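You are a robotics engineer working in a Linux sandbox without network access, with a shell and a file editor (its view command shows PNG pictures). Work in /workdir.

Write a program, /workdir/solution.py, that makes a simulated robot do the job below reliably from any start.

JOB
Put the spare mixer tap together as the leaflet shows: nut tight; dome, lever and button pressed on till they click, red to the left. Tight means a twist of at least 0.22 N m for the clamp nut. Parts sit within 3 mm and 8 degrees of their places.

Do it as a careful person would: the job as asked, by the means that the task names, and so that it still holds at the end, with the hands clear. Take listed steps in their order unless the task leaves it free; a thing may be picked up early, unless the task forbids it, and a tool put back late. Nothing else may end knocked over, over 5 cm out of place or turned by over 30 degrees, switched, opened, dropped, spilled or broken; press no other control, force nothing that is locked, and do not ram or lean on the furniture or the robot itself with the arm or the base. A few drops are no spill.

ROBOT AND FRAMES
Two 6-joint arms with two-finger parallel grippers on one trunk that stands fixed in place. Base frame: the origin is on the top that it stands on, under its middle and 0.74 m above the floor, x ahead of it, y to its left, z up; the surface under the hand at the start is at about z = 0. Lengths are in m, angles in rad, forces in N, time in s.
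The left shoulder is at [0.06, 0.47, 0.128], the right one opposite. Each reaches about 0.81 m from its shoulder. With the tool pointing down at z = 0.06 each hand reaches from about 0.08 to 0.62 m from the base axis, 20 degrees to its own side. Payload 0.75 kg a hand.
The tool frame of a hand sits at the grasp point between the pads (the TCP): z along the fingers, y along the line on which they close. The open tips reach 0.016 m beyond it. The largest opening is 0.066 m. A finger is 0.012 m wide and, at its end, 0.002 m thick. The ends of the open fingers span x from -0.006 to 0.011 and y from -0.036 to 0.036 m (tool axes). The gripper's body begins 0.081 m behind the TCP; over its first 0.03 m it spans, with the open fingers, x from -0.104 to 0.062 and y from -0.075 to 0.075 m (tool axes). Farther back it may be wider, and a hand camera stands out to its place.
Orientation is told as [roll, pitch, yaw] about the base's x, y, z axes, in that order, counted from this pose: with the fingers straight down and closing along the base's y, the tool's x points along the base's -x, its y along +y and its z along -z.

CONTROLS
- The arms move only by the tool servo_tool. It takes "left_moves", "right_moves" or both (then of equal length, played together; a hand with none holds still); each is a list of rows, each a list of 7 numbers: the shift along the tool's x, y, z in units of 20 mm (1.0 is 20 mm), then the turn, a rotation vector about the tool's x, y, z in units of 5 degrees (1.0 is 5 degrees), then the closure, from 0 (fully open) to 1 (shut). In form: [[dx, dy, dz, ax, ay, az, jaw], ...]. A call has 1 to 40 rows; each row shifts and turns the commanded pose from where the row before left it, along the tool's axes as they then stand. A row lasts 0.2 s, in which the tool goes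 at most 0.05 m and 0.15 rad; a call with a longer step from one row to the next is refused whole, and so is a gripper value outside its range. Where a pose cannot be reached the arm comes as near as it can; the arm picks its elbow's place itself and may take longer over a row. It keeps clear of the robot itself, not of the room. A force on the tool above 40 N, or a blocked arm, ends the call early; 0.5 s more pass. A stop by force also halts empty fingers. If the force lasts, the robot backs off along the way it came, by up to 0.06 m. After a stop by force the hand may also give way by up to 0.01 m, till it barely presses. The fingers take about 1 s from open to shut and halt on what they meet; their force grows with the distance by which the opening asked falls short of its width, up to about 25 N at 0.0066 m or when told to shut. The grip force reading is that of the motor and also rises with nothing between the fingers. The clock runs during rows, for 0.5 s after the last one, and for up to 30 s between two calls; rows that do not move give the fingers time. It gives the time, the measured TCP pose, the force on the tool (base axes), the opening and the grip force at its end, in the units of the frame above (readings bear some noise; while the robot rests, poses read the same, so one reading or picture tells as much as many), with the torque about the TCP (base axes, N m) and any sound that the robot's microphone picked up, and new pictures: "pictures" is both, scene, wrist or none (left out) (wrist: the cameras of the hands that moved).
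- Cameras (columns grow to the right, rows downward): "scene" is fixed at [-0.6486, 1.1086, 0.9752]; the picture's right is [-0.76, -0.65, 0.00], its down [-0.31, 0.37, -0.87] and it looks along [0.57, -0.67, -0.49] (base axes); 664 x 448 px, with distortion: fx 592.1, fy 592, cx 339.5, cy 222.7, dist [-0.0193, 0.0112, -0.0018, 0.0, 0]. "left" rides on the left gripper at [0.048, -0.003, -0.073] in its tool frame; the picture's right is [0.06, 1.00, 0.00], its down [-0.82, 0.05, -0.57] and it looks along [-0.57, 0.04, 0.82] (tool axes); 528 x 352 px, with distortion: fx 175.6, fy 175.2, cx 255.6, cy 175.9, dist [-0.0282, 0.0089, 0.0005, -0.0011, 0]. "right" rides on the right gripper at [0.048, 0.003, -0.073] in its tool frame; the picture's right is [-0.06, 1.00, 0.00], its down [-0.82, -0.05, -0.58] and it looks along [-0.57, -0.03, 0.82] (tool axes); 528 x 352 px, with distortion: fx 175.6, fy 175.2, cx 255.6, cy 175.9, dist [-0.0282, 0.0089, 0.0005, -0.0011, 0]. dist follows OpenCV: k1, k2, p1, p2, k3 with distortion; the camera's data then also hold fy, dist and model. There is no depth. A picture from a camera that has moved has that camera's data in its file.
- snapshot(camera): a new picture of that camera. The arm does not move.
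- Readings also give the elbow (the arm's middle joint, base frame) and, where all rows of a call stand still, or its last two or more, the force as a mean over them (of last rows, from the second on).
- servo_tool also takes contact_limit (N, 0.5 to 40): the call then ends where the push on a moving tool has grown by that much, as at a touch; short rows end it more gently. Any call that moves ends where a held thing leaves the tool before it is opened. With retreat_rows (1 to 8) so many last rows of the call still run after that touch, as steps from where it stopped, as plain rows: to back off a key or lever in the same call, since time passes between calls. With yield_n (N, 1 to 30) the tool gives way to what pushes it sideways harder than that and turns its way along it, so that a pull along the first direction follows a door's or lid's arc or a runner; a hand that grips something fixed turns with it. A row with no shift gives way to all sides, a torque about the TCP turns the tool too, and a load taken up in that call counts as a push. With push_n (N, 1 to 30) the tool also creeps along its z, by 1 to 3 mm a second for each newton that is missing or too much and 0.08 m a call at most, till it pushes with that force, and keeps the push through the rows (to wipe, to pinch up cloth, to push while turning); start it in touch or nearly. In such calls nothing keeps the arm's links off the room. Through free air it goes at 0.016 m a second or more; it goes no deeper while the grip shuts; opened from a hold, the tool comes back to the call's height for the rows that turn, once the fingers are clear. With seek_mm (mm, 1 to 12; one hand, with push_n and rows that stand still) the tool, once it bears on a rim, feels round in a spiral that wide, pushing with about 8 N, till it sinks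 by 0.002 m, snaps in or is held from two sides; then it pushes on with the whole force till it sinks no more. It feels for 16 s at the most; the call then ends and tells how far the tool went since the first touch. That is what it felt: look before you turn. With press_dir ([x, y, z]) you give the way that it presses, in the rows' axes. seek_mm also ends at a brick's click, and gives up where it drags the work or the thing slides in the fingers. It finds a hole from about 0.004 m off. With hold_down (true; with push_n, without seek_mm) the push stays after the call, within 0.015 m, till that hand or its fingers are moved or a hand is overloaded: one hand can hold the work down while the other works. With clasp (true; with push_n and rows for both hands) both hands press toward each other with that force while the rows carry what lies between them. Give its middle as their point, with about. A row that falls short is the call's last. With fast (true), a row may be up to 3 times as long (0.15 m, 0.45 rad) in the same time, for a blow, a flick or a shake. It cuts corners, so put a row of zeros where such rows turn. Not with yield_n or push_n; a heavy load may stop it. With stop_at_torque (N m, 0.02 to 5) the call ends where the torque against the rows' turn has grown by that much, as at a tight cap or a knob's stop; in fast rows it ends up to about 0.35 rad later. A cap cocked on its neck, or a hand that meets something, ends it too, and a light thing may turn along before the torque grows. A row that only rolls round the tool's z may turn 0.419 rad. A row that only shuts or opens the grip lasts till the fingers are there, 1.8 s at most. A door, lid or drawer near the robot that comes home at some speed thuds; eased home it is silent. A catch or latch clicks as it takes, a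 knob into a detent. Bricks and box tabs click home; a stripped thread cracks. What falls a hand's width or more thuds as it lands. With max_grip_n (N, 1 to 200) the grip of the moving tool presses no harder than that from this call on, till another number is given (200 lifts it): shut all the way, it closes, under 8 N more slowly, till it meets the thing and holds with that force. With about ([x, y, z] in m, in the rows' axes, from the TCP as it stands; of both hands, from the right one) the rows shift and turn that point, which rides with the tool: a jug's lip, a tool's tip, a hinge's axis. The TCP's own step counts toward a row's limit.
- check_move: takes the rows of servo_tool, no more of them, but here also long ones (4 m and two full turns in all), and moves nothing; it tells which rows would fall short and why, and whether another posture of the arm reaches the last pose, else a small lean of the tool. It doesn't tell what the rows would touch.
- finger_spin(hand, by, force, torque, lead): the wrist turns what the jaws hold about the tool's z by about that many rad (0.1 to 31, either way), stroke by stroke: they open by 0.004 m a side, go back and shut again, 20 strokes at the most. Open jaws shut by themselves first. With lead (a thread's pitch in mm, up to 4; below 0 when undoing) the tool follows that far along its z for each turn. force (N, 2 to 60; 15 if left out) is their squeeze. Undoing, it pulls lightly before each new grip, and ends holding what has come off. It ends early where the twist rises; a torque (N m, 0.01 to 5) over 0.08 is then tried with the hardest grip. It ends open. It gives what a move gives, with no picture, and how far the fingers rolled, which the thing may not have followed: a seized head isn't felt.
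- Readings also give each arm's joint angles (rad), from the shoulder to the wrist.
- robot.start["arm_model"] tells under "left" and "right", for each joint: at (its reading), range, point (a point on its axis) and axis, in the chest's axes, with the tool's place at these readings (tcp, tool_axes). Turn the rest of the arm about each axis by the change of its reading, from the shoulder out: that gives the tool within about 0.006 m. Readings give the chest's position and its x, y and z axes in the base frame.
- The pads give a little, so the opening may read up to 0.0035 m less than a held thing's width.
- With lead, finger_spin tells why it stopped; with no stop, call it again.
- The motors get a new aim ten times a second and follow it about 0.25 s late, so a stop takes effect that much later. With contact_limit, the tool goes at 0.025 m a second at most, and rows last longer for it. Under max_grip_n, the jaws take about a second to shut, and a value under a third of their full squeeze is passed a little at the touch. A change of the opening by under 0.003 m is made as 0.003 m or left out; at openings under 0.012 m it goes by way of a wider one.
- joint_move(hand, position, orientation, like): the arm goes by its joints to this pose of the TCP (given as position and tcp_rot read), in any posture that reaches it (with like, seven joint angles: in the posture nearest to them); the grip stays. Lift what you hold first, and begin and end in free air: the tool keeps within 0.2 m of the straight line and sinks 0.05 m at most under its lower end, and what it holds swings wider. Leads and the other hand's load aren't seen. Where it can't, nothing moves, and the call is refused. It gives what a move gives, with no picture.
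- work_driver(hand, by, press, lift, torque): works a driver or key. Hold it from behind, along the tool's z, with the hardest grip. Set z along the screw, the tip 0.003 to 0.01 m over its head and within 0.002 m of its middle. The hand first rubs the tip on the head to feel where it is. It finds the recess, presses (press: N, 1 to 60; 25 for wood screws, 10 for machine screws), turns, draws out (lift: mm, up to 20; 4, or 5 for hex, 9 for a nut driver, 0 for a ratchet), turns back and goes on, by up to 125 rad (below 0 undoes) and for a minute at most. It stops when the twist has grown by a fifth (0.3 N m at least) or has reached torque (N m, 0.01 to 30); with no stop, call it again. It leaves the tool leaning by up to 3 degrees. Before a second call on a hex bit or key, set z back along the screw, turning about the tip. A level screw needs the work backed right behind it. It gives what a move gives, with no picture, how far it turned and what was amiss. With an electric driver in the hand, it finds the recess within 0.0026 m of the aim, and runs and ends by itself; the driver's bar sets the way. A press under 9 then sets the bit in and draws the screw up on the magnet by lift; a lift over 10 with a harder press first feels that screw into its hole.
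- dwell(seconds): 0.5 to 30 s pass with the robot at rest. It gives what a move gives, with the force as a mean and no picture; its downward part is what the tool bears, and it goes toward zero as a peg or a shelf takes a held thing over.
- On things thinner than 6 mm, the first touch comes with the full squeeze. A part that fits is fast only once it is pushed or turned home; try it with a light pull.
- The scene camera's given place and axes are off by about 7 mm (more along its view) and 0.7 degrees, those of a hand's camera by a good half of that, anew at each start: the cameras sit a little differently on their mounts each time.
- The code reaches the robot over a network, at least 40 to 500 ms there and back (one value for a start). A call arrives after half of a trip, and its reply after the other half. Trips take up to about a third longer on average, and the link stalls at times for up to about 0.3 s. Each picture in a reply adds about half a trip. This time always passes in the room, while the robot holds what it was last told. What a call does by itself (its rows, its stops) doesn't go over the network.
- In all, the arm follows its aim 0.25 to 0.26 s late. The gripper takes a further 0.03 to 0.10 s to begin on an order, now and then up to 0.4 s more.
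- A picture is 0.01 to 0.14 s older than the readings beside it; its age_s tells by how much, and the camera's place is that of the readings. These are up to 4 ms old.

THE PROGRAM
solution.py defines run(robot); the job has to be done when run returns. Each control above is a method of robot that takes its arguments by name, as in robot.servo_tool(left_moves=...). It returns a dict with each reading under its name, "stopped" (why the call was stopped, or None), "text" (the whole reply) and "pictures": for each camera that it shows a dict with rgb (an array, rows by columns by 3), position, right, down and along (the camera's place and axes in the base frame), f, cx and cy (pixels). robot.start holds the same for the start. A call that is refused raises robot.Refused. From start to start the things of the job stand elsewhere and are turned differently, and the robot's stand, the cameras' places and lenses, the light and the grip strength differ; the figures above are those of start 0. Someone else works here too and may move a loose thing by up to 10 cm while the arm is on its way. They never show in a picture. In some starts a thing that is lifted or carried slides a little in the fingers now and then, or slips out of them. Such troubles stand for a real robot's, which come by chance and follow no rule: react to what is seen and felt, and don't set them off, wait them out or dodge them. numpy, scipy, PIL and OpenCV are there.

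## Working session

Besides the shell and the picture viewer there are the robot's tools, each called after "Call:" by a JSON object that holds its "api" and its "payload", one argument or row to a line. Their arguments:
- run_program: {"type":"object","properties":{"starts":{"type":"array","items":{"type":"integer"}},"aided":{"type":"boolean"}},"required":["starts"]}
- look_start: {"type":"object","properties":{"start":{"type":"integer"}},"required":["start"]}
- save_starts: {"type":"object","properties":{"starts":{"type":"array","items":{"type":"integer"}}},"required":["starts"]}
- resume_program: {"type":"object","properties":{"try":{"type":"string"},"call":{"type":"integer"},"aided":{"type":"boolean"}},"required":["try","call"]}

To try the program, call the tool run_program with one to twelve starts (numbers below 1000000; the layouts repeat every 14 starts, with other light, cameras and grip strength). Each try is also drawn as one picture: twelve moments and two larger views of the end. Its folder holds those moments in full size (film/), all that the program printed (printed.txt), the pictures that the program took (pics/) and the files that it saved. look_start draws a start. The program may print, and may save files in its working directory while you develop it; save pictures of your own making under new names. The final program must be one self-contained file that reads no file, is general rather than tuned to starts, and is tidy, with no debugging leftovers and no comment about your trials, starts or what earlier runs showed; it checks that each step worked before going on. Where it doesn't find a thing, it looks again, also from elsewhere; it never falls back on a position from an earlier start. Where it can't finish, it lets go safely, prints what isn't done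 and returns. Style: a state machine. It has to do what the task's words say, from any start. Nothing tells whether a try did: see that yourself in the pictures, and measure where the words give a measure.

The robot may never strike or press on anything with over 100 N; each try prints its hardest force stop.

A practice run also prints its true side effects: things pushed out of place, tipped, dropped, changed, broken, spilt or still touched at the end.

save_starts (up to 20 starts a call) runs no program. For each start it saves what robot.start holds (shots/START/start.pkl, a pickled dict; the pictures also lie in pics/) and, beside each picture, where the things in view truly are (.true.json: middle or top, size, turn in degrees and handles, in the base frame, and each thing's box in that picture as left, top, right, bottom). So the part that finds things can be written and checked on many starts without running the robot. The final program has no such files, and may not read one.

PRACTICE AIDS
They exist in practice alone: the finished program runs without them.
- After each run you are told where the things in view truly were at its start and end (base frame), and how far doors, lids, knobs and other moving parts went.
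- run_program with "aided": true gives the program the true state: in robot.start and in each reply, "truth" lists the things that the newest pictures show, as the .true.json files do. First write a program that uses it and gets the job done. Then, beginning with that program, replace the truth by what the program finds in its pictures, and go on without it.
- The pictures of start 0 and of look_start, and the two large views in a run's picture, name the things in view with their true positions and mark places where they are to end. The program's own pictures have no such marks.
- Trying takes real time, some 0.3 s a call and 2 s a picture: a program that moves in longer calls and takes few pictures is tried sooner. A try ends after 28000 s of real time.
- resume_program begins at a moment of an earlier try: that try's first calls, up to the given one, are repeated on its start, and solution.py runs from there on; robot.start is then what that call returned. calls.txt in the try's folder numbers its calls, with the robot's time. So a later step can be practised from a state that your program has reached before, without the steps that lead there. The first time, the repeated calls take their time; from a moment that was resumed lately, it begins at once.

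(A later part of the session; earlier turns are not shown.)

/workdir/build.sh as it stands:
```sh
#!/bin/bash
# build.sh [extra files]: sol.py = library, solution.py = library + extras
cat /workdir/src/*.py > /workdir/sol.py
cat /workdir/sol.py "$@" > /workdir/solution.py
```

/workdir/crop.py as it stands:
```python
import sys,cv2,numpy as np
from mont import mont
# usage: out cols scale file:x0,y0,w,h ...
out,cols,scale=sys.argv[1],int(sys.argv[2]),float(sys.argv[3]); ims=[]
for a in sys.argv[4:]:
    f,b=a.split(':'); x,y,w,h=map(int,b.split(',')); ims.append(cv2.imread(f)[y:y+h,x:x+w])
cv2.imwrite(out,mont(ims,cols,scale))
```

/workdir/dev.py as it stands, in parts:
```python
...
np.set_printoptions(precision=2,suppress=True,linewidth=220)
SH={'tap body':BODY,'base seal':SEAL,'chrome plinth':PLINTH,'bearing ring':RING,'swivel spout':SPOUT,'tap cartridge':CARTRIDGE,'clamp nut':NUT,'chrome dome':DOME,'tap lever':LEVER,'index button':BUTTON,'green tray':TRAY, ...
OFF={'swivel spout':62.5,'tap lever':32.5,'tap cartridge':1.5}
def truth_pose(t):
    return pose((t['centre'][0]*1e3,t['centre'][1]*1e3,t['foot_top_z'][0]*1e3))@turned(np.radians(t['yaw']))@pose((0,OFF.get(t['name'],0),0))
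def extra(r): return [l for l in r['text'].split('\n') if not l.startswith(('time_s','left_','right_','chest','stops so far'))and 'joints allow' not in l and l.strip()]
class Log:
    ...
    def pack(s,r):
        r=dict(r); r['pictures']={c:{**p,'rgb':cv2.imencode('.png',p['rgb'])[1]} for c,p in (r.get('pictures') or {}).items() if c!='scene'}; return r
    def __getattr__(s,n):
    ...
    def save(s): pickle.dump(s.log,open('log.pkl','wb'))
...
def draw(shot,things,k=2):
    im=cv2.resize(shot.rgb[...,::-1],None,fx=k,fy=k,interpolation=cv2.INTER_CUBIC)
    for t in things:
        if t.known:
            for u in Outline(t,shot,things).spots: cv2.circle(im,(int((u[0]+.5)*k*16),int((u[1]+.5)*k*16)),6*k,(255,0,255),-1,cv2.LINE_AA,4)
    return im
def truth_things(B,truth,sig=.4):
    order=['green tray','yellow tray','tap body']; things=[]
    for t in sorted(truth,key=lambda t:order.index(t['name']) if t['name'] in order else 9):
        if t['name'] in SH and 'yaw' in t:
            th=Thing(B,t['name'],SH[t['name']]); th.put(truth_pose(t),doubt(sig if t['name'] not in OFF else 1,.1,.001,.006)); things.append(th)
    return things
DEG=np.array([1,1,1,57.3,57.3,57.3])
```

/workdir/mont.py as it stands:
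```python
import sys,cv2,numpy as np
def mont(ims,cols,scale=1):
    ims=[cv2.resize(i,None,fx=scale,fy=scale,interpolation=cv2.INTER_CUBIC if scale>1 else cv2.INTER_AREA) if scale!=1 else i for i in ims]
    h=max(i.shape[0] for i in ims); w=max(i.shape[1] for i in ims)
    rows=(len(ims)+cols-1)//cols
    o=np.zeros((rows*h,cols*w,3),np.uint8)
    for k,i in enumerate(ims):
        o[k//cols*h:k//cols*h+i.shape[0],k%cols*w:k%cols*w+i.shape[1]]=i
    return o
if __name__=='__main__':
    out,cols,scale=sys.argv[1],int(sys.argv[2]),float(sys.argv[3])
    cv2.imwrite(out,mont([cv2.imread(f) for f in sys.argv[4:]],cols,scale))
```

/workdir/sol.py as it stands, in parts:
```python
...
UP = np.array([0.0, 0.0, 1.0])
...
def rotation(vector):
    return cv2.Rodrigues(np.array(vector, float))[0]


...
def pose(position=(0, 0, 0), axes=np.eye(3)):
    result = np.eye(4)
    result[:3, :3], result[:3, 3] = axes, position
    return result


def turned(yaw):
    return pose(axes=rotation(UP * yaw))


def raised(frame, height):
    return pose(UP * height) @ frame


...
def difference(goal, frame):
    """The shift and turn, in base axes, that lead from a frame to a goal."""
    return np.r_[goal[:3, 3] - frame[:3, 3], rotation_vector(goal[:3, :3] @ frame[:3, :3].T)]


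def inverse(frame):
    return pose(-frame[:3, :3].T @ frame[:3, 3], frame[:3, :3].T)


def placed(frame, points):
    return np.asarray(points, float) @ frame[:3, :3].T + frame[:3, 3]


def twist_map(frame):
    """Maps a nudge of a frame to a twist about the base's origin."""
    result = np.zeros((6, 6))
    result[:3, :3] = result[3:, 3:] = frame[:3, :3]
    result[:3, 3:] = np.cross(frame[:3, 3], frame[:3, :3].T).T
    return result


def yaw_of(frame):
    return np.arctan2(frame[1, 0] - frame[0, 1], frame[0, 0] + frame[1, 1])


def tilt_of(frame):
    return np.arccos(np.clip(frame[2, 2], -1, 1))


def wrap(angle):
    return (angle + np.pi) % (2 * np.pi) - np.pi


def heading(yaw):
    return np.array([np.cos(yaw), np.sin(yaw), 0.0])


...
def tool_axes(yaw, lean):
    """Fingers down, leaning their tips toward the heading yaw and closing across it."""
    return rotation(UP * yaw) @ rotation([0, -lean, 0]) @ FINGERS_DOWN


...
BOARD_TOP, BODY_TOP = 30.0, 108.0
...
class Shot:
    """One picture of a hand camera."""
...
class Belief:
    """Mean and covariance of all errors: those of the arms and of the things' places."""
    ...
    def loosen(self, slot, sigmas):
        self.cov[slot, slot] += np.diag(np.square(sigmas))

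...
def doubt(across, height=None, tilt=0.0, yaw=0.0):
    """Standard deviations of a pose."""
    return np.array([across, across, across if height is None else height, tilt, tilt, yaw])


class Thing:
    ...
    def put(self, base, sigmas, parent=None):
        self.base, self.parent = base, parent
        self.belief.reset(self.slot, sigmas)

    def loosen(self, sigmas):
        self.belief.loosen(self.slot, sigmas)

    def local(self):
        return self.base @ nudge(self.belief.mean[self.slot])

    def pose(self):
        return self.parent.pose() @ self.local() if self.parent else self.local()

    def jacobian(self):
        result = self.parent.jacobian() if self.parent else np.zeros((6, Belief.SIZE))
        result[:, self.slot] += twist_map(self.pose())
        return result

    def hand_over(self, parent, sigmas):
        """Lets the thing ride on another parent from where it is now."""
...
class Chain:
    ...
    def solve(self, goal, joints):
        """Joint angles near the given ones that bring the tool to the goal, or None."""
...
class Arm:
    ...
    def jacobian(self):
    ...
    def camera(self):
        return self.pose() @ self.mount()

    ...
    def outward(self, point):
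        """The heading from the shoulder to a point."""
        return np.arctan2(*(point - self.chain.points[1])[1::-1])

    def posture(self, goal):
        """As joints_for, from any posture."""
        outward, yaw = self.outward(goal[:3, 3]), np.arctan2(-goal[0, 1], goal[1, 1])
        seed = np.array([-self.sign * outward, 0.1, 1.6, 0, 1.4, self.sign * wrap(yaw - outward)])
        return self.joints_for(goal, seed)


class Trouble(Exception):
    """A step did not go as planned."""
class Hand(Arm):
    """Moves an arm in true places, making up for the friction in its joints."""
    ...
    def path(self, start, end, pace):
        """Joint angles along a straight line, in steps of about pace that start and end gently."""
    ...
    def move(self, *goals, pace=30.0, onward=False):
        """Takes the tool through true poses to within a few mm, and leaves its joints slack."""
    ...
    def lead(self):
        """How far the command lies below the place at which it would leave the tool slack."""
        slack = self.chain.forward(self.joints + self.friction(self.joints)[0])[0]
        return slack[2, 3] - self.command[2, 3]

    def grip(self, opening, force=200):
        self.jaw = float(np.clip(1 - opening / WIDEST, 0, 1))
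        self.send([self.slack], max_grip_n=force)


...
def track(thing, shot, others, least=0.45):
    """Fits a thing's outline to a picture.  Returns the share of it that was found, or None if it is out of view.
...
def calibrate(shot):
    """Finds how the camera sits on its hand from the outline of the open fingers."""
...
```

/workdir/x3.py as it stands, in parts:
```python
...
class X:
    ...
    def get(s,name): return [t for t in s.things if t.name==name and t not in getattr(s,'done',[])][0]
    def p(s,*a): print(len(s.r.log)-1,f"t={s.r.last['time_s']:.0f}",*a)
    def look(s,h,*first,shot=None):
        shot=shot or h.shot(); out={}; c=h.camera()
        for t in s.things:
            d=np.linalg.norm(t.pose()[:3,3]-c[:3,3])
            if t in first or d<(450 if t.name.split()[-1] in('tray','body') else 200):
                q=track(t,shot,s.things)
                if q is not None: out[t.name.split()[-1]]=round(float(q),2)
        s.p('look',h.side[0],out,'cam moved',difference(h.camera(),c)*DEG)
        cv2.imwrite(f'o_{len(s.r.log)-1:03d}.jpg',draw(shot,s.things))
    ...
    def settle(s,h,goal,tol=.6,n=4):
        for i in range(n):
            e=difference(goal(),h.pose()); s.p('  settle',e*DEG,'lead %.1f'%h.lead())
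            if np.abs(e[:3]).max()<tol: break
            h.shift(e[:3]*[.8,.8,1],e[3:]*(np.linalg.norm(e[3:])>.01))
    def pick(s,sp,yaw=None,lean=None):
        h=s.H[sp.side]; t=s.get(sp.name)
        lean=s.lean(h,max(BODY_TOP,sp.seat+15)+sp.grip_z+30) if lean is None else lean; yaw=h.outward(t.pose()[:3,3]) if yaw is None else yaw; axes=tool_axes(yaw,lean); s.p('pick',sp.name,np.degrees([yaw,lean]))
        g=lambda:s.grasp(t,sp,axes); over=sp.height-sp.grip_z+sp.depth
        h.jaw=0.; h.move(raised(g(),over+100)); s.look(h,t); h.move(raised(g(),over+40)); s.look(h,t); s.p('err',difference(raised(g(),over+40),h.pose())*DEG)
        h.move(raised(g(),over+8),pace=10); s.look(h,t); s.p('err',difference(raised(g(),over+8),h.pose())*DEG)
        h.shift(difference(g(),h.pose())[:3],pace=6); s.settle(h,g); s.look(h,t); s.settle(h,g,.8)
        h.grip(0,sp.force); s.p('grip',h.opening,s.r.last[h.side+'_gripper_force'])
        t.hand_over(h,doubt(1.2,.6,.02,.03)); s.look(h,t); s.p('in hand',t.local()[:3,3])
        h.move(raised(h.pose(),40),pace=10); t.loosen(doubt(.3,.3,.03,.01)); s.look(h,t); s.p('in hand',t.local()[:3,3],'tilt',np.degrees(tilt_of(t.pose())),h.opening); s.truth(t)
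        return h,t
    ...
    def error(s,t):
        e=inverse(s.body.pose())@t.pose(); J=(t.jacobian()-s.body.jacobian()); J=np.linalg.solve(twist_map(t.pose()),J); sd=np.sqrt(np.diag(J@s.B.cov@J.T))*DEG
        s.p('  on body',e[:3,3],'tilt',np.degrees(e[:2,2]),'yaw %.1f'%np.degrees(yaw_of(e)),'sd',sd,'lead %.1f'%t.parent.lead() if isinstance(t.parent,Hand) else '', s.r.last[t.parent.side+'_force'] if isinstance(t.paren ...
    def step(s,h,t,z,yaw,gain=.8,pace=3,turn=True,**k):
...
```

View /workdir/v/a.png

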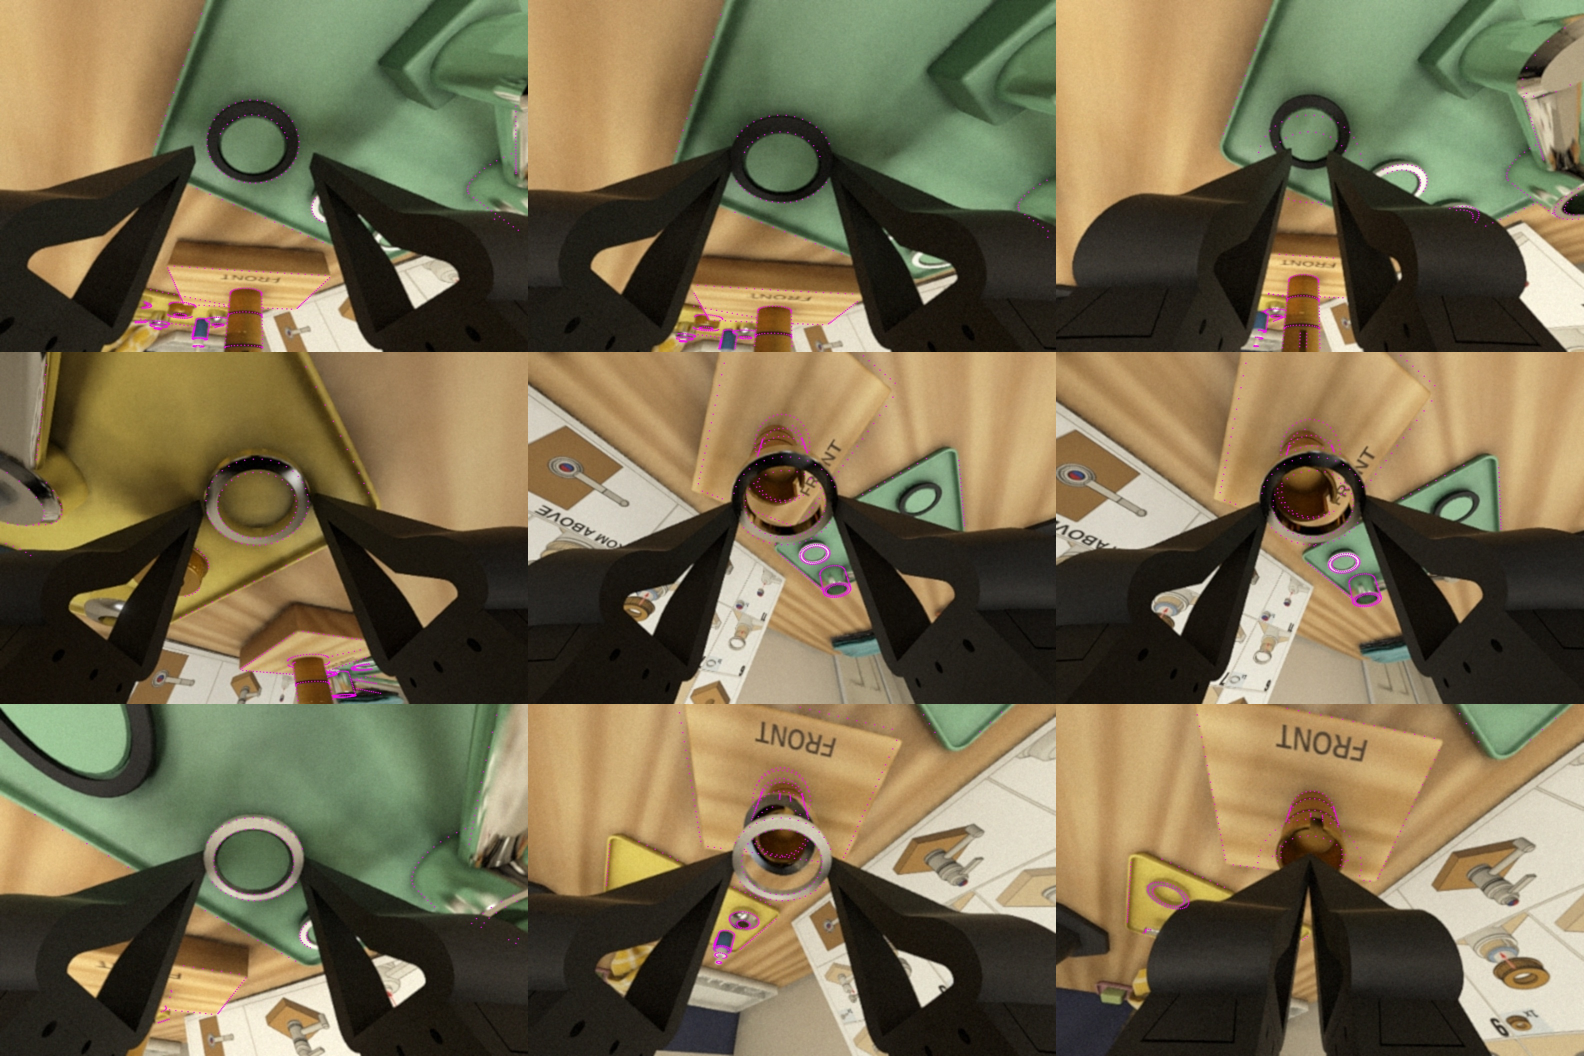

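```bash
cd /workdir && cat >> dev.py <<'EOF'
class _P(pickle.Pickler):
    def persistent_id(s,o):
        if isinstance(o,Log): return ('robot',)
        if isinstance(o,Enum): return ('enum',type(o).__name__,o.name)
        if isinstance(o,type) and globals().get(o.__name__) is o and o.__module__==Log.__module__: return ('g',o.__name__)
        if isinstance(o,Shape):
            for k,v in globals().items():
                if v is o: return ('g',k)
        if type(o).__name__=='Part':
            return ('part',[i for i,p in enumerate(PARTS) if p is o][0])
class _U(pickle.Unpickler):
    def persistent_load(s,k):
        return s.robot if k[0]=='robot' else globals()[k[1]][k[2]] if k[0]=='enum' else PARTS[k[1]] if k[0]=='part' else globals()[k[1]]
def checkpoint(job,robot,what=''):
    n=len(robot.log)-1+robot.first; _P(open(f'ck_{n:03d}.pkl','wb')).dump(job); print('CHECKPOINT',n,what)
def restore(path,robot):
    u=_U(open(path,'rb')); u.robot=robot; robot.first=int(path[-7:-4]); return u.load()
Log.first=0
EOF
cat > x4.py <<'EOF'
# ---- experiments
@dataclass
class Spec:
    name:str; side:str; seat:float; grip_z:float; depth:float; width:float; force:float; height:float
SPECS=[Spec('base seal','left',30,2,3.5,55,12,4),Spec('chrome plinth','right',34,7,2,55,200,10),Spec('bearing ring','left',44,2.5,3.5,52.6,200,5),
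 Spec('swivel spout','left',49,22,14,53,200,40),Spec('bearing ring','left',89,2.5,3.5,52.6,200,5),Spec('tap cartridge','right',70,44,4,24,200,64),
 Spec('clamp nut','right',94,10,4,48,200,16),Spec('chrome dome','right',100,8,3,56,200,22),Spec('tap lever','right',122,10,5,43,200,28),Spec('index button','left',145,7,2,24,200,11)]
PARK={'left':pose((230,300,230),tool_axes(-.6,0)),'right':pose((230,-300,230),tool_axes(.6,0))}
class X:
    def __init__(s,robot):
        s.r=robot; s.B=Belief(); s.H={k:Hand(robot,k,s.B) for k in ('left','right')}; s.things=truth_things(s.B,robot.start['truth'],.5); s.body=s.get('tap body'); s.n=0; s.done=[]
        for k,h in s.H.items():
            shot=Shot(h,robot.start['pictures'][k]); calibrate(shot); s.look(h,shot=shot)
    def get(s,name): return [t for t in s.things if t.name==name and t not in getattr(s,'done',[])][0]
    def p(s,*a): print(len(s.r.log)-1+s.r.first,f"t={s.r.last['time_s']:.0f}",*a)
    def look(s,h,*first,shot=None):
        shot=shot or h.shot(); out={}; c=h.camera()
        for t in s.things:
            d=np.linalg.norm(t.pose()[:3,3]-c[:3,3])
            if t in first or (t not in s.done and d<(450 if t.name.split()[-1] in('tray','body') else 200)):
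                q=track(t,shot,s.things)
                if q is not None: out[t.name.split()[-1]]=round(float(q),2)
        s.p('look',h.side[0],out,'cam moved',difference(h.camera(),c)*DEG)
        cv2.imwrite(f'o_{len(s.r.log)-1+s.r.first:03d}.jpg',draw(shot,s.things))
    def truth(s,t):
        c=[u for u in s.r.last.get('truth',[]) if u['name']==t.name]
        if c:
            u=min(c,key=lambda u:np.linalg.norm(np.array(u['centre'])*1e3-t.pose()[:3,3])); s.p('   truth',t.name,u['centre'],u['foot_top_z'],u.get('yaw'),u.get('tilt'),'est',t.pose()[:3,3],np.degrees([yaw_of(t.pose()),tilt_of(t.pose())]))
    def lean(s,h,z):
        c=s.body.pose()[:3,3]
        for lean in np.radians([5,10,15,20,25,30]):
            q=h.posture(pose((c[0],c[1],z),tool_axes(h.outward(c),lean)))
            if q is not None and q[2]>.65: return lean
        return lean
    def grasp(s,t,sp,axes): return pose(t.pose()[:3,3]+UP*sp.grip_z-axes@[3,0,16.5-sp.depth],axes)
    def rad(s,h,e):
        o=heading(h.outward(h.pose()[:3,3])); return np.array([e[:3]@o,e[:3]@np.cross(UP,o),e[2]])
    def pick(s,sp,yaw=None,lean=None):
        h=s.H[sp.side]; t=s.get(sp.name)
        lean=s.lean(h,max(BODY_TOP,sp.seat+15)+sp.grip_z+30) if lean is None else lean; yaw=h.outward(t.pose()[:3,3]) if yaw is None else yaw; axes=tool_axes(yaw,lean); s.p('pick',sp.name,np.degrees([yaw,lean]))
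        g=lambda:s.grasp(t,sp,axes); over=sp.height-sp.grip_z+sp.depth
        t.loosen(doubt(1,0,0,.01)); h.jaw=0.; h.move(raised(g(),over+100)); s.look(h,t); h.move(raised(g(),over+40)); s.look(h,t); s.p('err',s.rad(h,difference(raised(g(),over+40),h.pose())))
        h.move(raised(g(),over+10),pace=10); s.look(h,t); s.p('err',s.rad(h,difference(raised(g(),over+10),h.pose())))
        h.move(raised(g(),over+4),pace=4,onward=True); s.p('err',s.rad(h,difference(raised(g(),over+4),h.pose())))
        for i in range(4):
            h.move(g(),pace=4,onward=True); e=s.rad(h,difference(g(),h.pose())); s.p('err',e)
            if np.abs(e).max()<1: break
        s.look(h,t); s.p('err',s.rad(h,difference(g(),h.pose())))
        h.grip(0,sp.force); s.p('grip',h.opening,s.r.last[h.side+'_gripper_force'])
        t.hand_over(h,doubt(1.2,.6,.02,.03)); s.look(h,t); s.p('in hand',t.local()[:3,3])
        h.move(raised(h.pose(),15),pace=4); h.move(raised(h.pose(),30),pace=10); t.loosen(doubt(.3,.3,.03,.01)); s.look(h,t); s.p('in hand',t.local()[:3,3],'tilt',np.degrees(tilt_of(t.pose())),h.opening); s.truth(t)
        if h.opening<sp.width-8: raise Trouble('lost')
        return h,t
    def goal(s,h,t,z,yaw,off=(0,0)):
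        b=s.body.pose(); o=heading(h.outward(b[:3,3])); return pose(placed(b,UP*z)+off[0]*o+off[1]*np.cross(UP,o),rotation(UP*yaw))@inverse(t.local())
    def carry(s,h,t,z,yaw=None):
        if yaw is None: yaw=yaw_of(t.pose())+wrap(h.outward(s.body.pose()[:3,3])-np.arctan2(-h.pose()[0,1],h.pose()[1,1]))
        g=s.goal(h,t,z+28,yaw); up=h.pose(); up[2,3]=g[2,3]; s.body.loosen(doubt(2,0,0,.02))
        h.move(up,g); s.look(h,t,s.body); s.error(t); s.truth(t); s.truth(s.body)
        h.move(s.goal(h,t,z+14,yaw),pace=6); s.look(h,t,s.body); s.error(t)
        return yaw
    def error(s,t,h=None):
        h=h or t.parent; e=inverse(s.body.pose())@t.pose(); J=(t.jacobian()-s.body.jacobian()); J=np.linalg.solve(twist_map(t.pose()),J); sd=np.sqrt(np.diag(J@s.B.cov@J.T))*DEG
        r=s.rad(h,t.pose()[:3,3]-s.body.pose()[:3,3])
        s.p('  on body',r,'tilt',np.degrees(s.rad(h,t.pose()[:3,2])[:2]),'yaw %.1f'%np.degrees(yaw_of(e)),'sd',sd[:3],'lead %.1f'%h.lead(),s.rad(h,np.array(s.r.last[h.side+'_force'])),'op %.1f'%h.opening); return r
    def step(s,h,t,z,yaw,off=(0,0),pace=3):
        h.move(s.goal(h,t,z,yaw,off),pace=pace,onward=True); return s.error(t)
    def lineup(s,h,t,z,yaw,off=(0,0)):
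        for i in range(6):
            r=s.step(h,t,z+(8,5,4,4,3,3)[i],yaw,off)
            if i<2: s.look(h,t,s.body); r=s.error(t)
            if i and np.hypot(*(r[:2]-off))<.7: break
    def release(s,h,t,sp,out=150):
        t.hand_over(s.body,doubt(.5,1,.01,.02)); h.grip(min(66,sp.width+14)); b=s.body.pose()
        t.put(pose(UP*sp.seat)@turned(yaw_of(t.local())),doubt(.5,3,.02,.02),s.body); s.done.append(t)
        g=h.pose(); g[2,3]=out; h.move(g,pace=10); s.body.loosen(doubt(2,0,0,.02)); s.look(h,t); s.truth(t); s.truth(s.body)
    def ck(s,what=''): checkpoint(s,s.r,what)
def run(robot):
    robot=Log(robot)
    try: run2(robot)
    finally: robot.save()
EOF
cat > y.py <<'EOF'
def run2(robot):
    s=X(robot); print(os.path.exists('/workdir/runs/013_start0/log.pkl'),os.getcwd())
    for sp in SPECS[:3]:
        o='left' if sp.side=='right' else 'right'; s.H[o].move(PARK[o])
        h,t=s.pick(sp); yaw=s.carry(h,t,BODY_TOP); s.lineup(h,t,BODY_TOP,yaw); s.ck(sp.name+' lined up')
        r=s.step(h,t,BODY_TOP-2,yaw); r=s.step(h,t,BODY_TOP-8,yaw); s.look(h,t); s.truth(t)
        if r[2]>BODY_TOP-4: print('BLOCKED'); return
        for z in np.linspace(BODY_TOP-16,sp.seat,6):
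            r=s.step(h,t,z,yaw,pace=4)
            if r[2]>z+7: print('STUCK'); s.look(h,t); s.truth(t); return
        s.look(h,t); s.truth(t); s.release(h,t,sp); s.ck(sp.name+' done')
EOF
./build.sh dev.py x4.py y.py; python3 -c "import solution"
```

```text
(no output)
```

Call:
{"api": "run_program", "payload": {
  "starts": [0],
  "aided": true
}}

```text
start 0: the program crashed; ended at 25 s after 15 calls; force stops 0; side effects: none; picture: runs/019_start0/film.png
truly, at the start (base frame, m): tap body middle [0.352, -0.004, 0.054], turned -153.0 degrees; base seal middle [0.241, 0.176, 0.014], turned -89.0 degrees; chrome plinth middle [0.249, -0.229, 0.009], turned -91.0 degrees; bearing ring middle [0.329, 0.177, 0.015], turned -89.0 degrees; swivel spout middle [0.36, 0.266, 0.033], turned -89.0 degrees; bearing ring middle [0.417, 0.179, 0.015], turned -89.0 degrees; tap cartridge middle [0.422, -0.32, 0.036], turned -91.0 degrees; clamp nut middle [0.337, -0.23, 0.012], turned -91.0 degrees; chrome dome middle [0.425, -0.232, 0.015], turned -91.0 degrees; tap lever middle [0.288, -0.318, 0.018], turned -91.0 degrees; index button middle [0.2, 0.373, 0.006], turned -87.0 degrees; green tray middle [0.328, 0.221, 0.013], turned -89.0 degrees; yellow tray middle [0.336, -0.274, 0.006], turned -91.0 degrees; tap leaflet middle [0.607, 0.014, 0.133], turned -90.0 degrees
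truly, at the end (base frame, m): tap body middle [0.352, -0.004, 0.054], turned -153.0 degrees; base seal middle [0.247, 0.178, 0.014], turned -88.0 degrees; chrome plinth middle [0.249, -0.229, 0.009], turned -91.0 degrees; bearing ring middle [0.329, 0.178, 0.015], turned -89.0 degrees; swivel spout middle [0.36, 0.266, 0.033], turned -89.0 degrees; bearing ring middle [0.417, 0.179, 0.015], turned -89.0 degrees; tap cartridge middle [0.422, -0.32, 0.036], turned -91.0 degrees; clamp nut middle [0.337, -0.23, 0.012], turned -91.0 degrees; chrome dome middle [0.425, -0.232, 0.015], turned -91.0 degrees; tap lever middle [0.288, -0.318, 0.018], turned -91.0 degrees; green tray middle [0.328, 0.222, 0.013], turned -89.0 degrees; yellow tray middle [0.336, -0.274, 0.006], turned -91.0 degrees; yellow tea towel middle [0.288, -0.587, 0.028], its own corners [[0.285, -0.63, 0.001], [0.256, -0.708, 0.001], [0.338, -0.592, 0.001], [0.334, -0.453, 0.001]], 19% lying open; tap leaflet middle [0.607, 0.014, 0.133], turned -90.0 degrees
0 t=0 look l {'tray': 0.93, 'body': 0.83} cam moved [ 2.65  8.01  1.35  0.68  0.89 -0.2 ]
0 t=0 look r {'tray': 0.97, 'body': 0.85} cam moved [ 2.73 -3.97  7.44  0.82  3.1  -1.12]
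True /workdir/runs/019_start0
1 t=3 pick base seal [-58.36   5.  ]
3 t=7 look l {'tray': 0.98, 'body': 0.83, 'seal': 0.77} cam moved [ 3.28 -1.7  -1.03  0.32  0.26 -0.33]
5 t=10 look l {'tray': 1.0, 'body': 0.78, 'seal': 0.77, 'ring': 1.0} cam moved [ 0.65 -0.09  1.11  0.05  0.09 -0.05]
5 t=10 err [-0.79 -0.24 -3.11]
7 t=13 look l {'tray': 0.92, 'body': 0.85, 'seal': 0.77} cam moved [-0.07 -0.22  0.42  0.28  0.2  -0.02]
7 t=13 err [-0.1  -0.29 -1.18]
8 t=15 err [-0.26 -0.12 -0.27]
9 t=16 err [ 0.74 -0.23  0.53]
10 t=17 look l {'tray': 0.96, 'body': 0.82, 'seal': 0.76} cam moved [ 0.2  -0.1   0.56  0.08  0.05 -0.01]
10 t=17 err [ 0.65 -0.34  0.04]
11 t=19 grip 53.400000000000006 12.2
12 t=20 look l {'tray': 0.96, 'body': 0.84, 'seal': 0.77} cam moved [-0.01 -0.04  0.06  0.03  0.    0.03]
12 t=20 in hand [ 2.49 -0.02 15.44]
   >> 13 servo_tool ['stopped in row 6 (left hand): the held thing left the tool; the commanded pose is now the measured one']
15 t=25 look l {'tray': 1.0, 'body': 0.78, 'seal': 0.08, 'ring': 1.0} cam moved [ 0.29 -0.05 -0.27 -0.1   0.05  0.07]
15 t=25 in hand [ 2.49 -0.02 15.42] tilt 1.1971882874043895 0.0
15 t=25    truth base seal [0.247, 0.178, 0.014] [0.003, 0.025] -88.0 16 est [241.69 176.49  54.12] [-88.79   1.2 ]
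Traceback (most recent call last):
  File "solution.py", line 916, in run
    try: run2(robot)
         ~~~~^^^^^^^
  File "solution.py", line 922, in run2
    h,t=s.pick(sp); yaw=s.carry(h,t,BODY_TOP); s.lineup(h,t,BODY_TOP,yaw); s.ck(sp.name+' lined up')
        ~~~~~~^^^^
  File "solution.py", line 888, in pick
    if h.opening<sp.width-8: raise Trouble('lost')
                             ^^^^^^^^^^^^^^^^^^^^^
<run_path>.Trouble: lost
```

```bash
cd /workdir && ls runs/019_start0/pics; python3 crop.py v/a.png 2 4 runs/019_start0/pics/009_left.png:170,70,180,150 runs/019_start0/pics/013_left.png:170,70,180,150 runs/019_start0/pics/016_left.png:170,70,180,150 runs/019_start0/pics/020_left.png:170,70,180,150 2>&1 | tail -1; cat runs/019_start0/calls.txt | cut -c1-150
```

```text
000_left.json
000_left.png
000_right.json
000_right.png
000_scene.json
000_scene.png
004_left.json
004_left.png
006_left.json
006_left.png
009_left.json
009_left.png
012_left.json
012_left.png
015_left.json
015_left.png
019_left.json
019_left.png
TypeError: 'NoneType' object is not subscriptable
1 3.1 s servo_tool
2 6.5 s servo_tool
3 7.3 s servo_tool
4 9.1 s servo_tool
5 9.9 s servo_tool
6 12.0 s servo_tool
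7 12.8 s servo_tool
8 14.6 s servo_tool
9 16.4 s servo_tool
10 17.2 s servo_tool
11 19.0 s servo_tool
12 19.8 s servo_tool
13 22.2 s servo_tool
14 24.0 s servo_tool
15 24.8 s servo_tool
```

```bash
cd /workdir && python3 crop.py v/a.png 2 4 runs/019_start0/pics/009_left.png:170,70,180,150 runs/019_start0/pics/012_left.png:170,70,180,150 runs/019_start0/pics/015_left.png:170,70,180,150 runs/019_start0/pics/019_left.png:170,70,180,150 2>&1 | tail -1; python3 - <<'EOF'
import json
d=json.load(open('/workdir/shots/0/pics/000_left.true.json')) if __import__('os').path.exists('/workdir/shots/0/pics/000_left.true.json') else None
for t in d if isinstance(d,list) else d.get('things',d): print(t)
EOF
```

```text
{'name': 'tap body', 'centre': [0.352, -0.004, 0.054], 'size': [0.18, 0.14, 0.108], 'yaw': -153.0, 'tilt': 0, 'foot_top_z': [0.0, 0.108], 'box': [72, 6, 235, 158]}
{'name': 'base seal', 'centre': [0.241, 0.176, 0.014], 'size': [0.054, 0.054, 0.004], 'yaw': -89.0, 'tilt': 0, 'foot_top_z': [0.012, 0.016], 'box': [274, -8, 319, 47]}
{'name': 'chrome plinth', 'centre': [0.249, -0.229, 0.009], 'size': [0.054, 0.054, 0.01], 'yaw': -91.0, 'tilt': 0, 'foot_top_z': [0.004, 0.014], 'box': [-30, -3, -18, 30]}
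{'name': 'bearing ring', 'centre': [0.329, 0.177, 0.015], 'size': [0.051, 0.051, 0.005], 'yaw': -89.0, 'tilt': 0, 'foot_top_z': [0.012, 0.017], 'box': [269, 74, 305, 113]}
{'name': 'swivel spout', 'centre': [0.36, 0.266, 0.033], 'size': [0.053, 0.178, 0.058], 'yaw': -89.0, 'tilt': 0, 'foot_top_z': [0.004, 0.062], 'box': [310, 51, 382, 165]}
{'name': 'bearing ring', 'centre': [0.417, 0.179, 0.015], 'size': [0.051, 0.051, 0.005], 'yaw': -89.0, 'tilt': 0, 'foot_top_z': [0.012, 0.017], 'box': [266, 133, 296, 161]}
{'name': 'tap cartridge', 'centre': [0.422, -0.32, 0.036], 'size': [0.035, 0.038, 0.064], 'yaw': -91.0, 'tilt': 0, 'foot_top_z': [0.004, 0.068], 'box': [-23, 129, 2, 156]}
{'name': 'clamp nut', 'centre': [0.337, -0.23, 0.012], 'size': [0.053, 0.053, 0.016], 'yaw': -91.0, 'tilt': 0, 'foot_top_z': [0.004, 0.02], 'box': [-25, 61, 33, 106]}
{'name': 'chrome dome', 'centre': [0.425, -0.232, 0.015], 'size': [0.056, 0.056, 0.022], 'yaw': -91.0, 'tilt': 0, 'foot_top_z': [0.004, 0.026], 'box': [15, 126, 65, 160]}
{'name': 'tap lever', 'centre': [0.288, -0.318, 0.018], 'size': [0.044, 0.109, 0.028], 'yaw': -91.0, 'tilt': 0, 'foot_top_z': [0.004, 0.032]}
{'name': 'index button', 'centre': [0.2, 0.373, 0.006], 'size': [0.024, 0.024, 0.011], 'yaw': -87.0, 'tilt': 0, 'foot_top_z': [0.0, 0.011], 'box': [443, -9, 471, 4]}
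{'name': 'green tray', 'centre': [0.328, 0.221, 0.013], 'size': [0.2, 0.28, 0.026], 'yaw': -89.0, 'tilt': 0, 'foot_top_z': [0.0, 0.026], 'box': [249, -8, 418, 173]}
{'name': 'yellow tray', 'centre': [0.336, -0.274, 0.006], 'size': [0.2, 0.28, 0.012], 'yaw': -91.0, 'tilt': 0, 'foot_top_z': [0.0, 0.012], 'box': [-31, -15, 91, 170]}
{'name': 'tap leaflet', 'centre': [0.607, 0.014, 0.133], 'size': [0.42, 0.193, 0.265], 'yaw': -90.0, 'tilt': 0, 'foot_top_z': [0.0, 0.265], 'box': [42, 184, 314, 362]}
```

View /workdir/v/a.png

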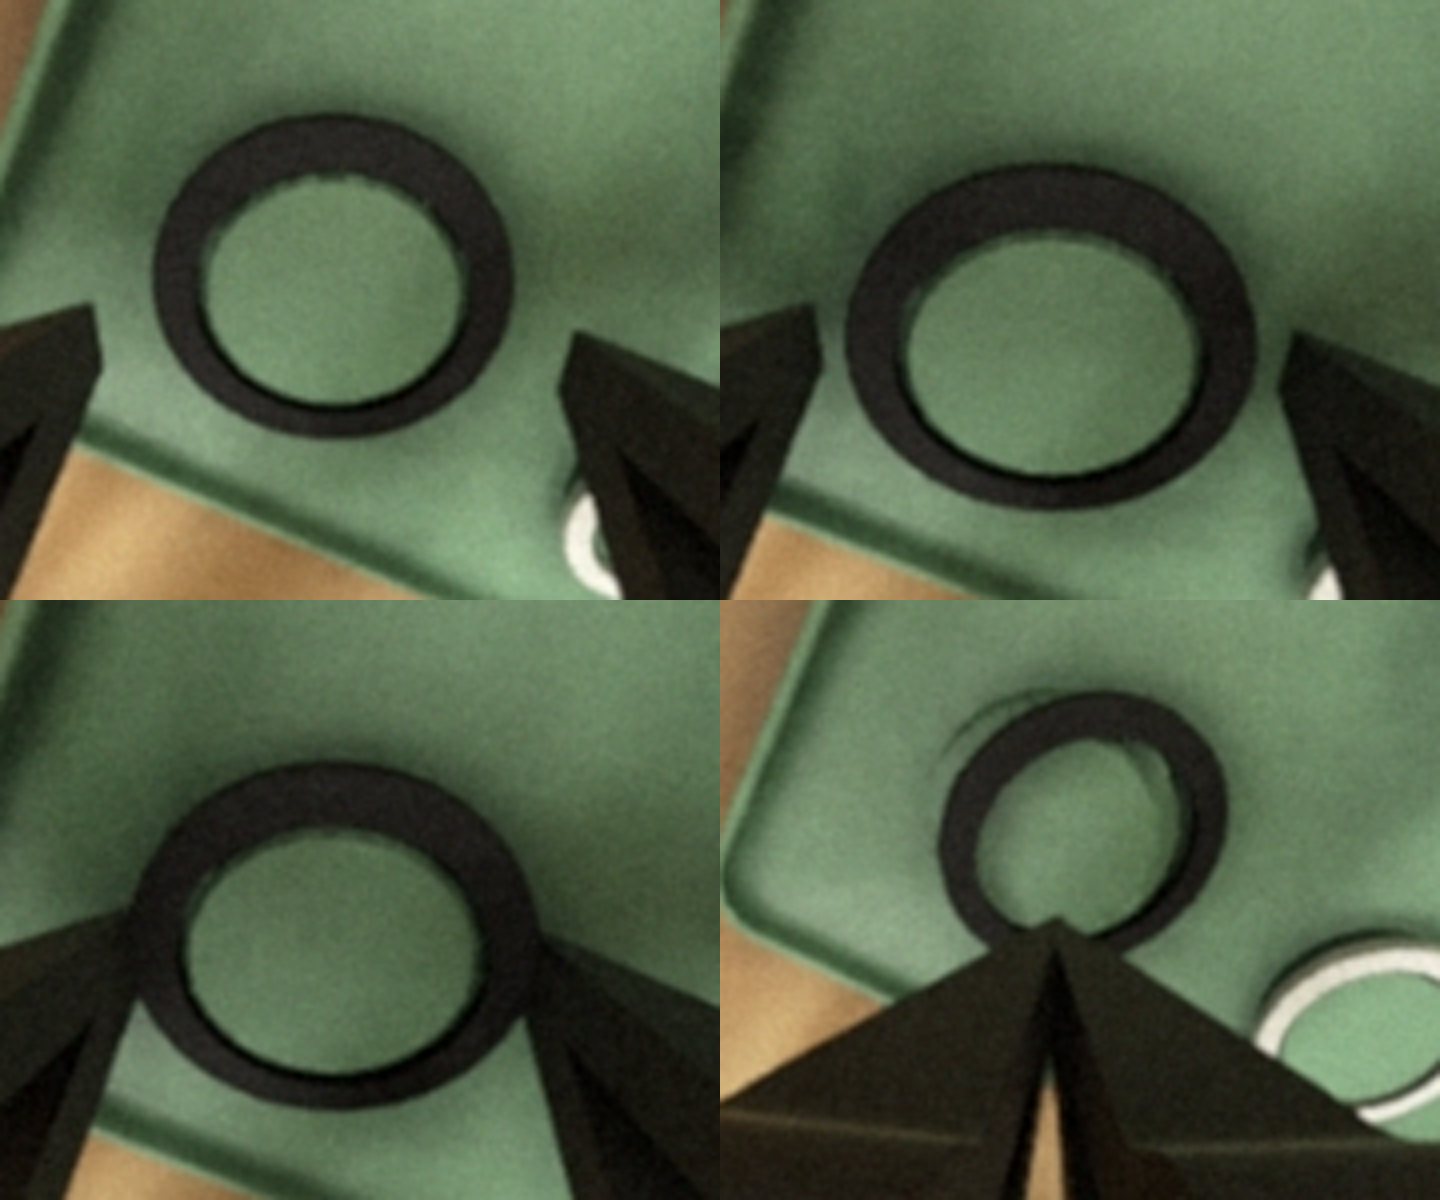

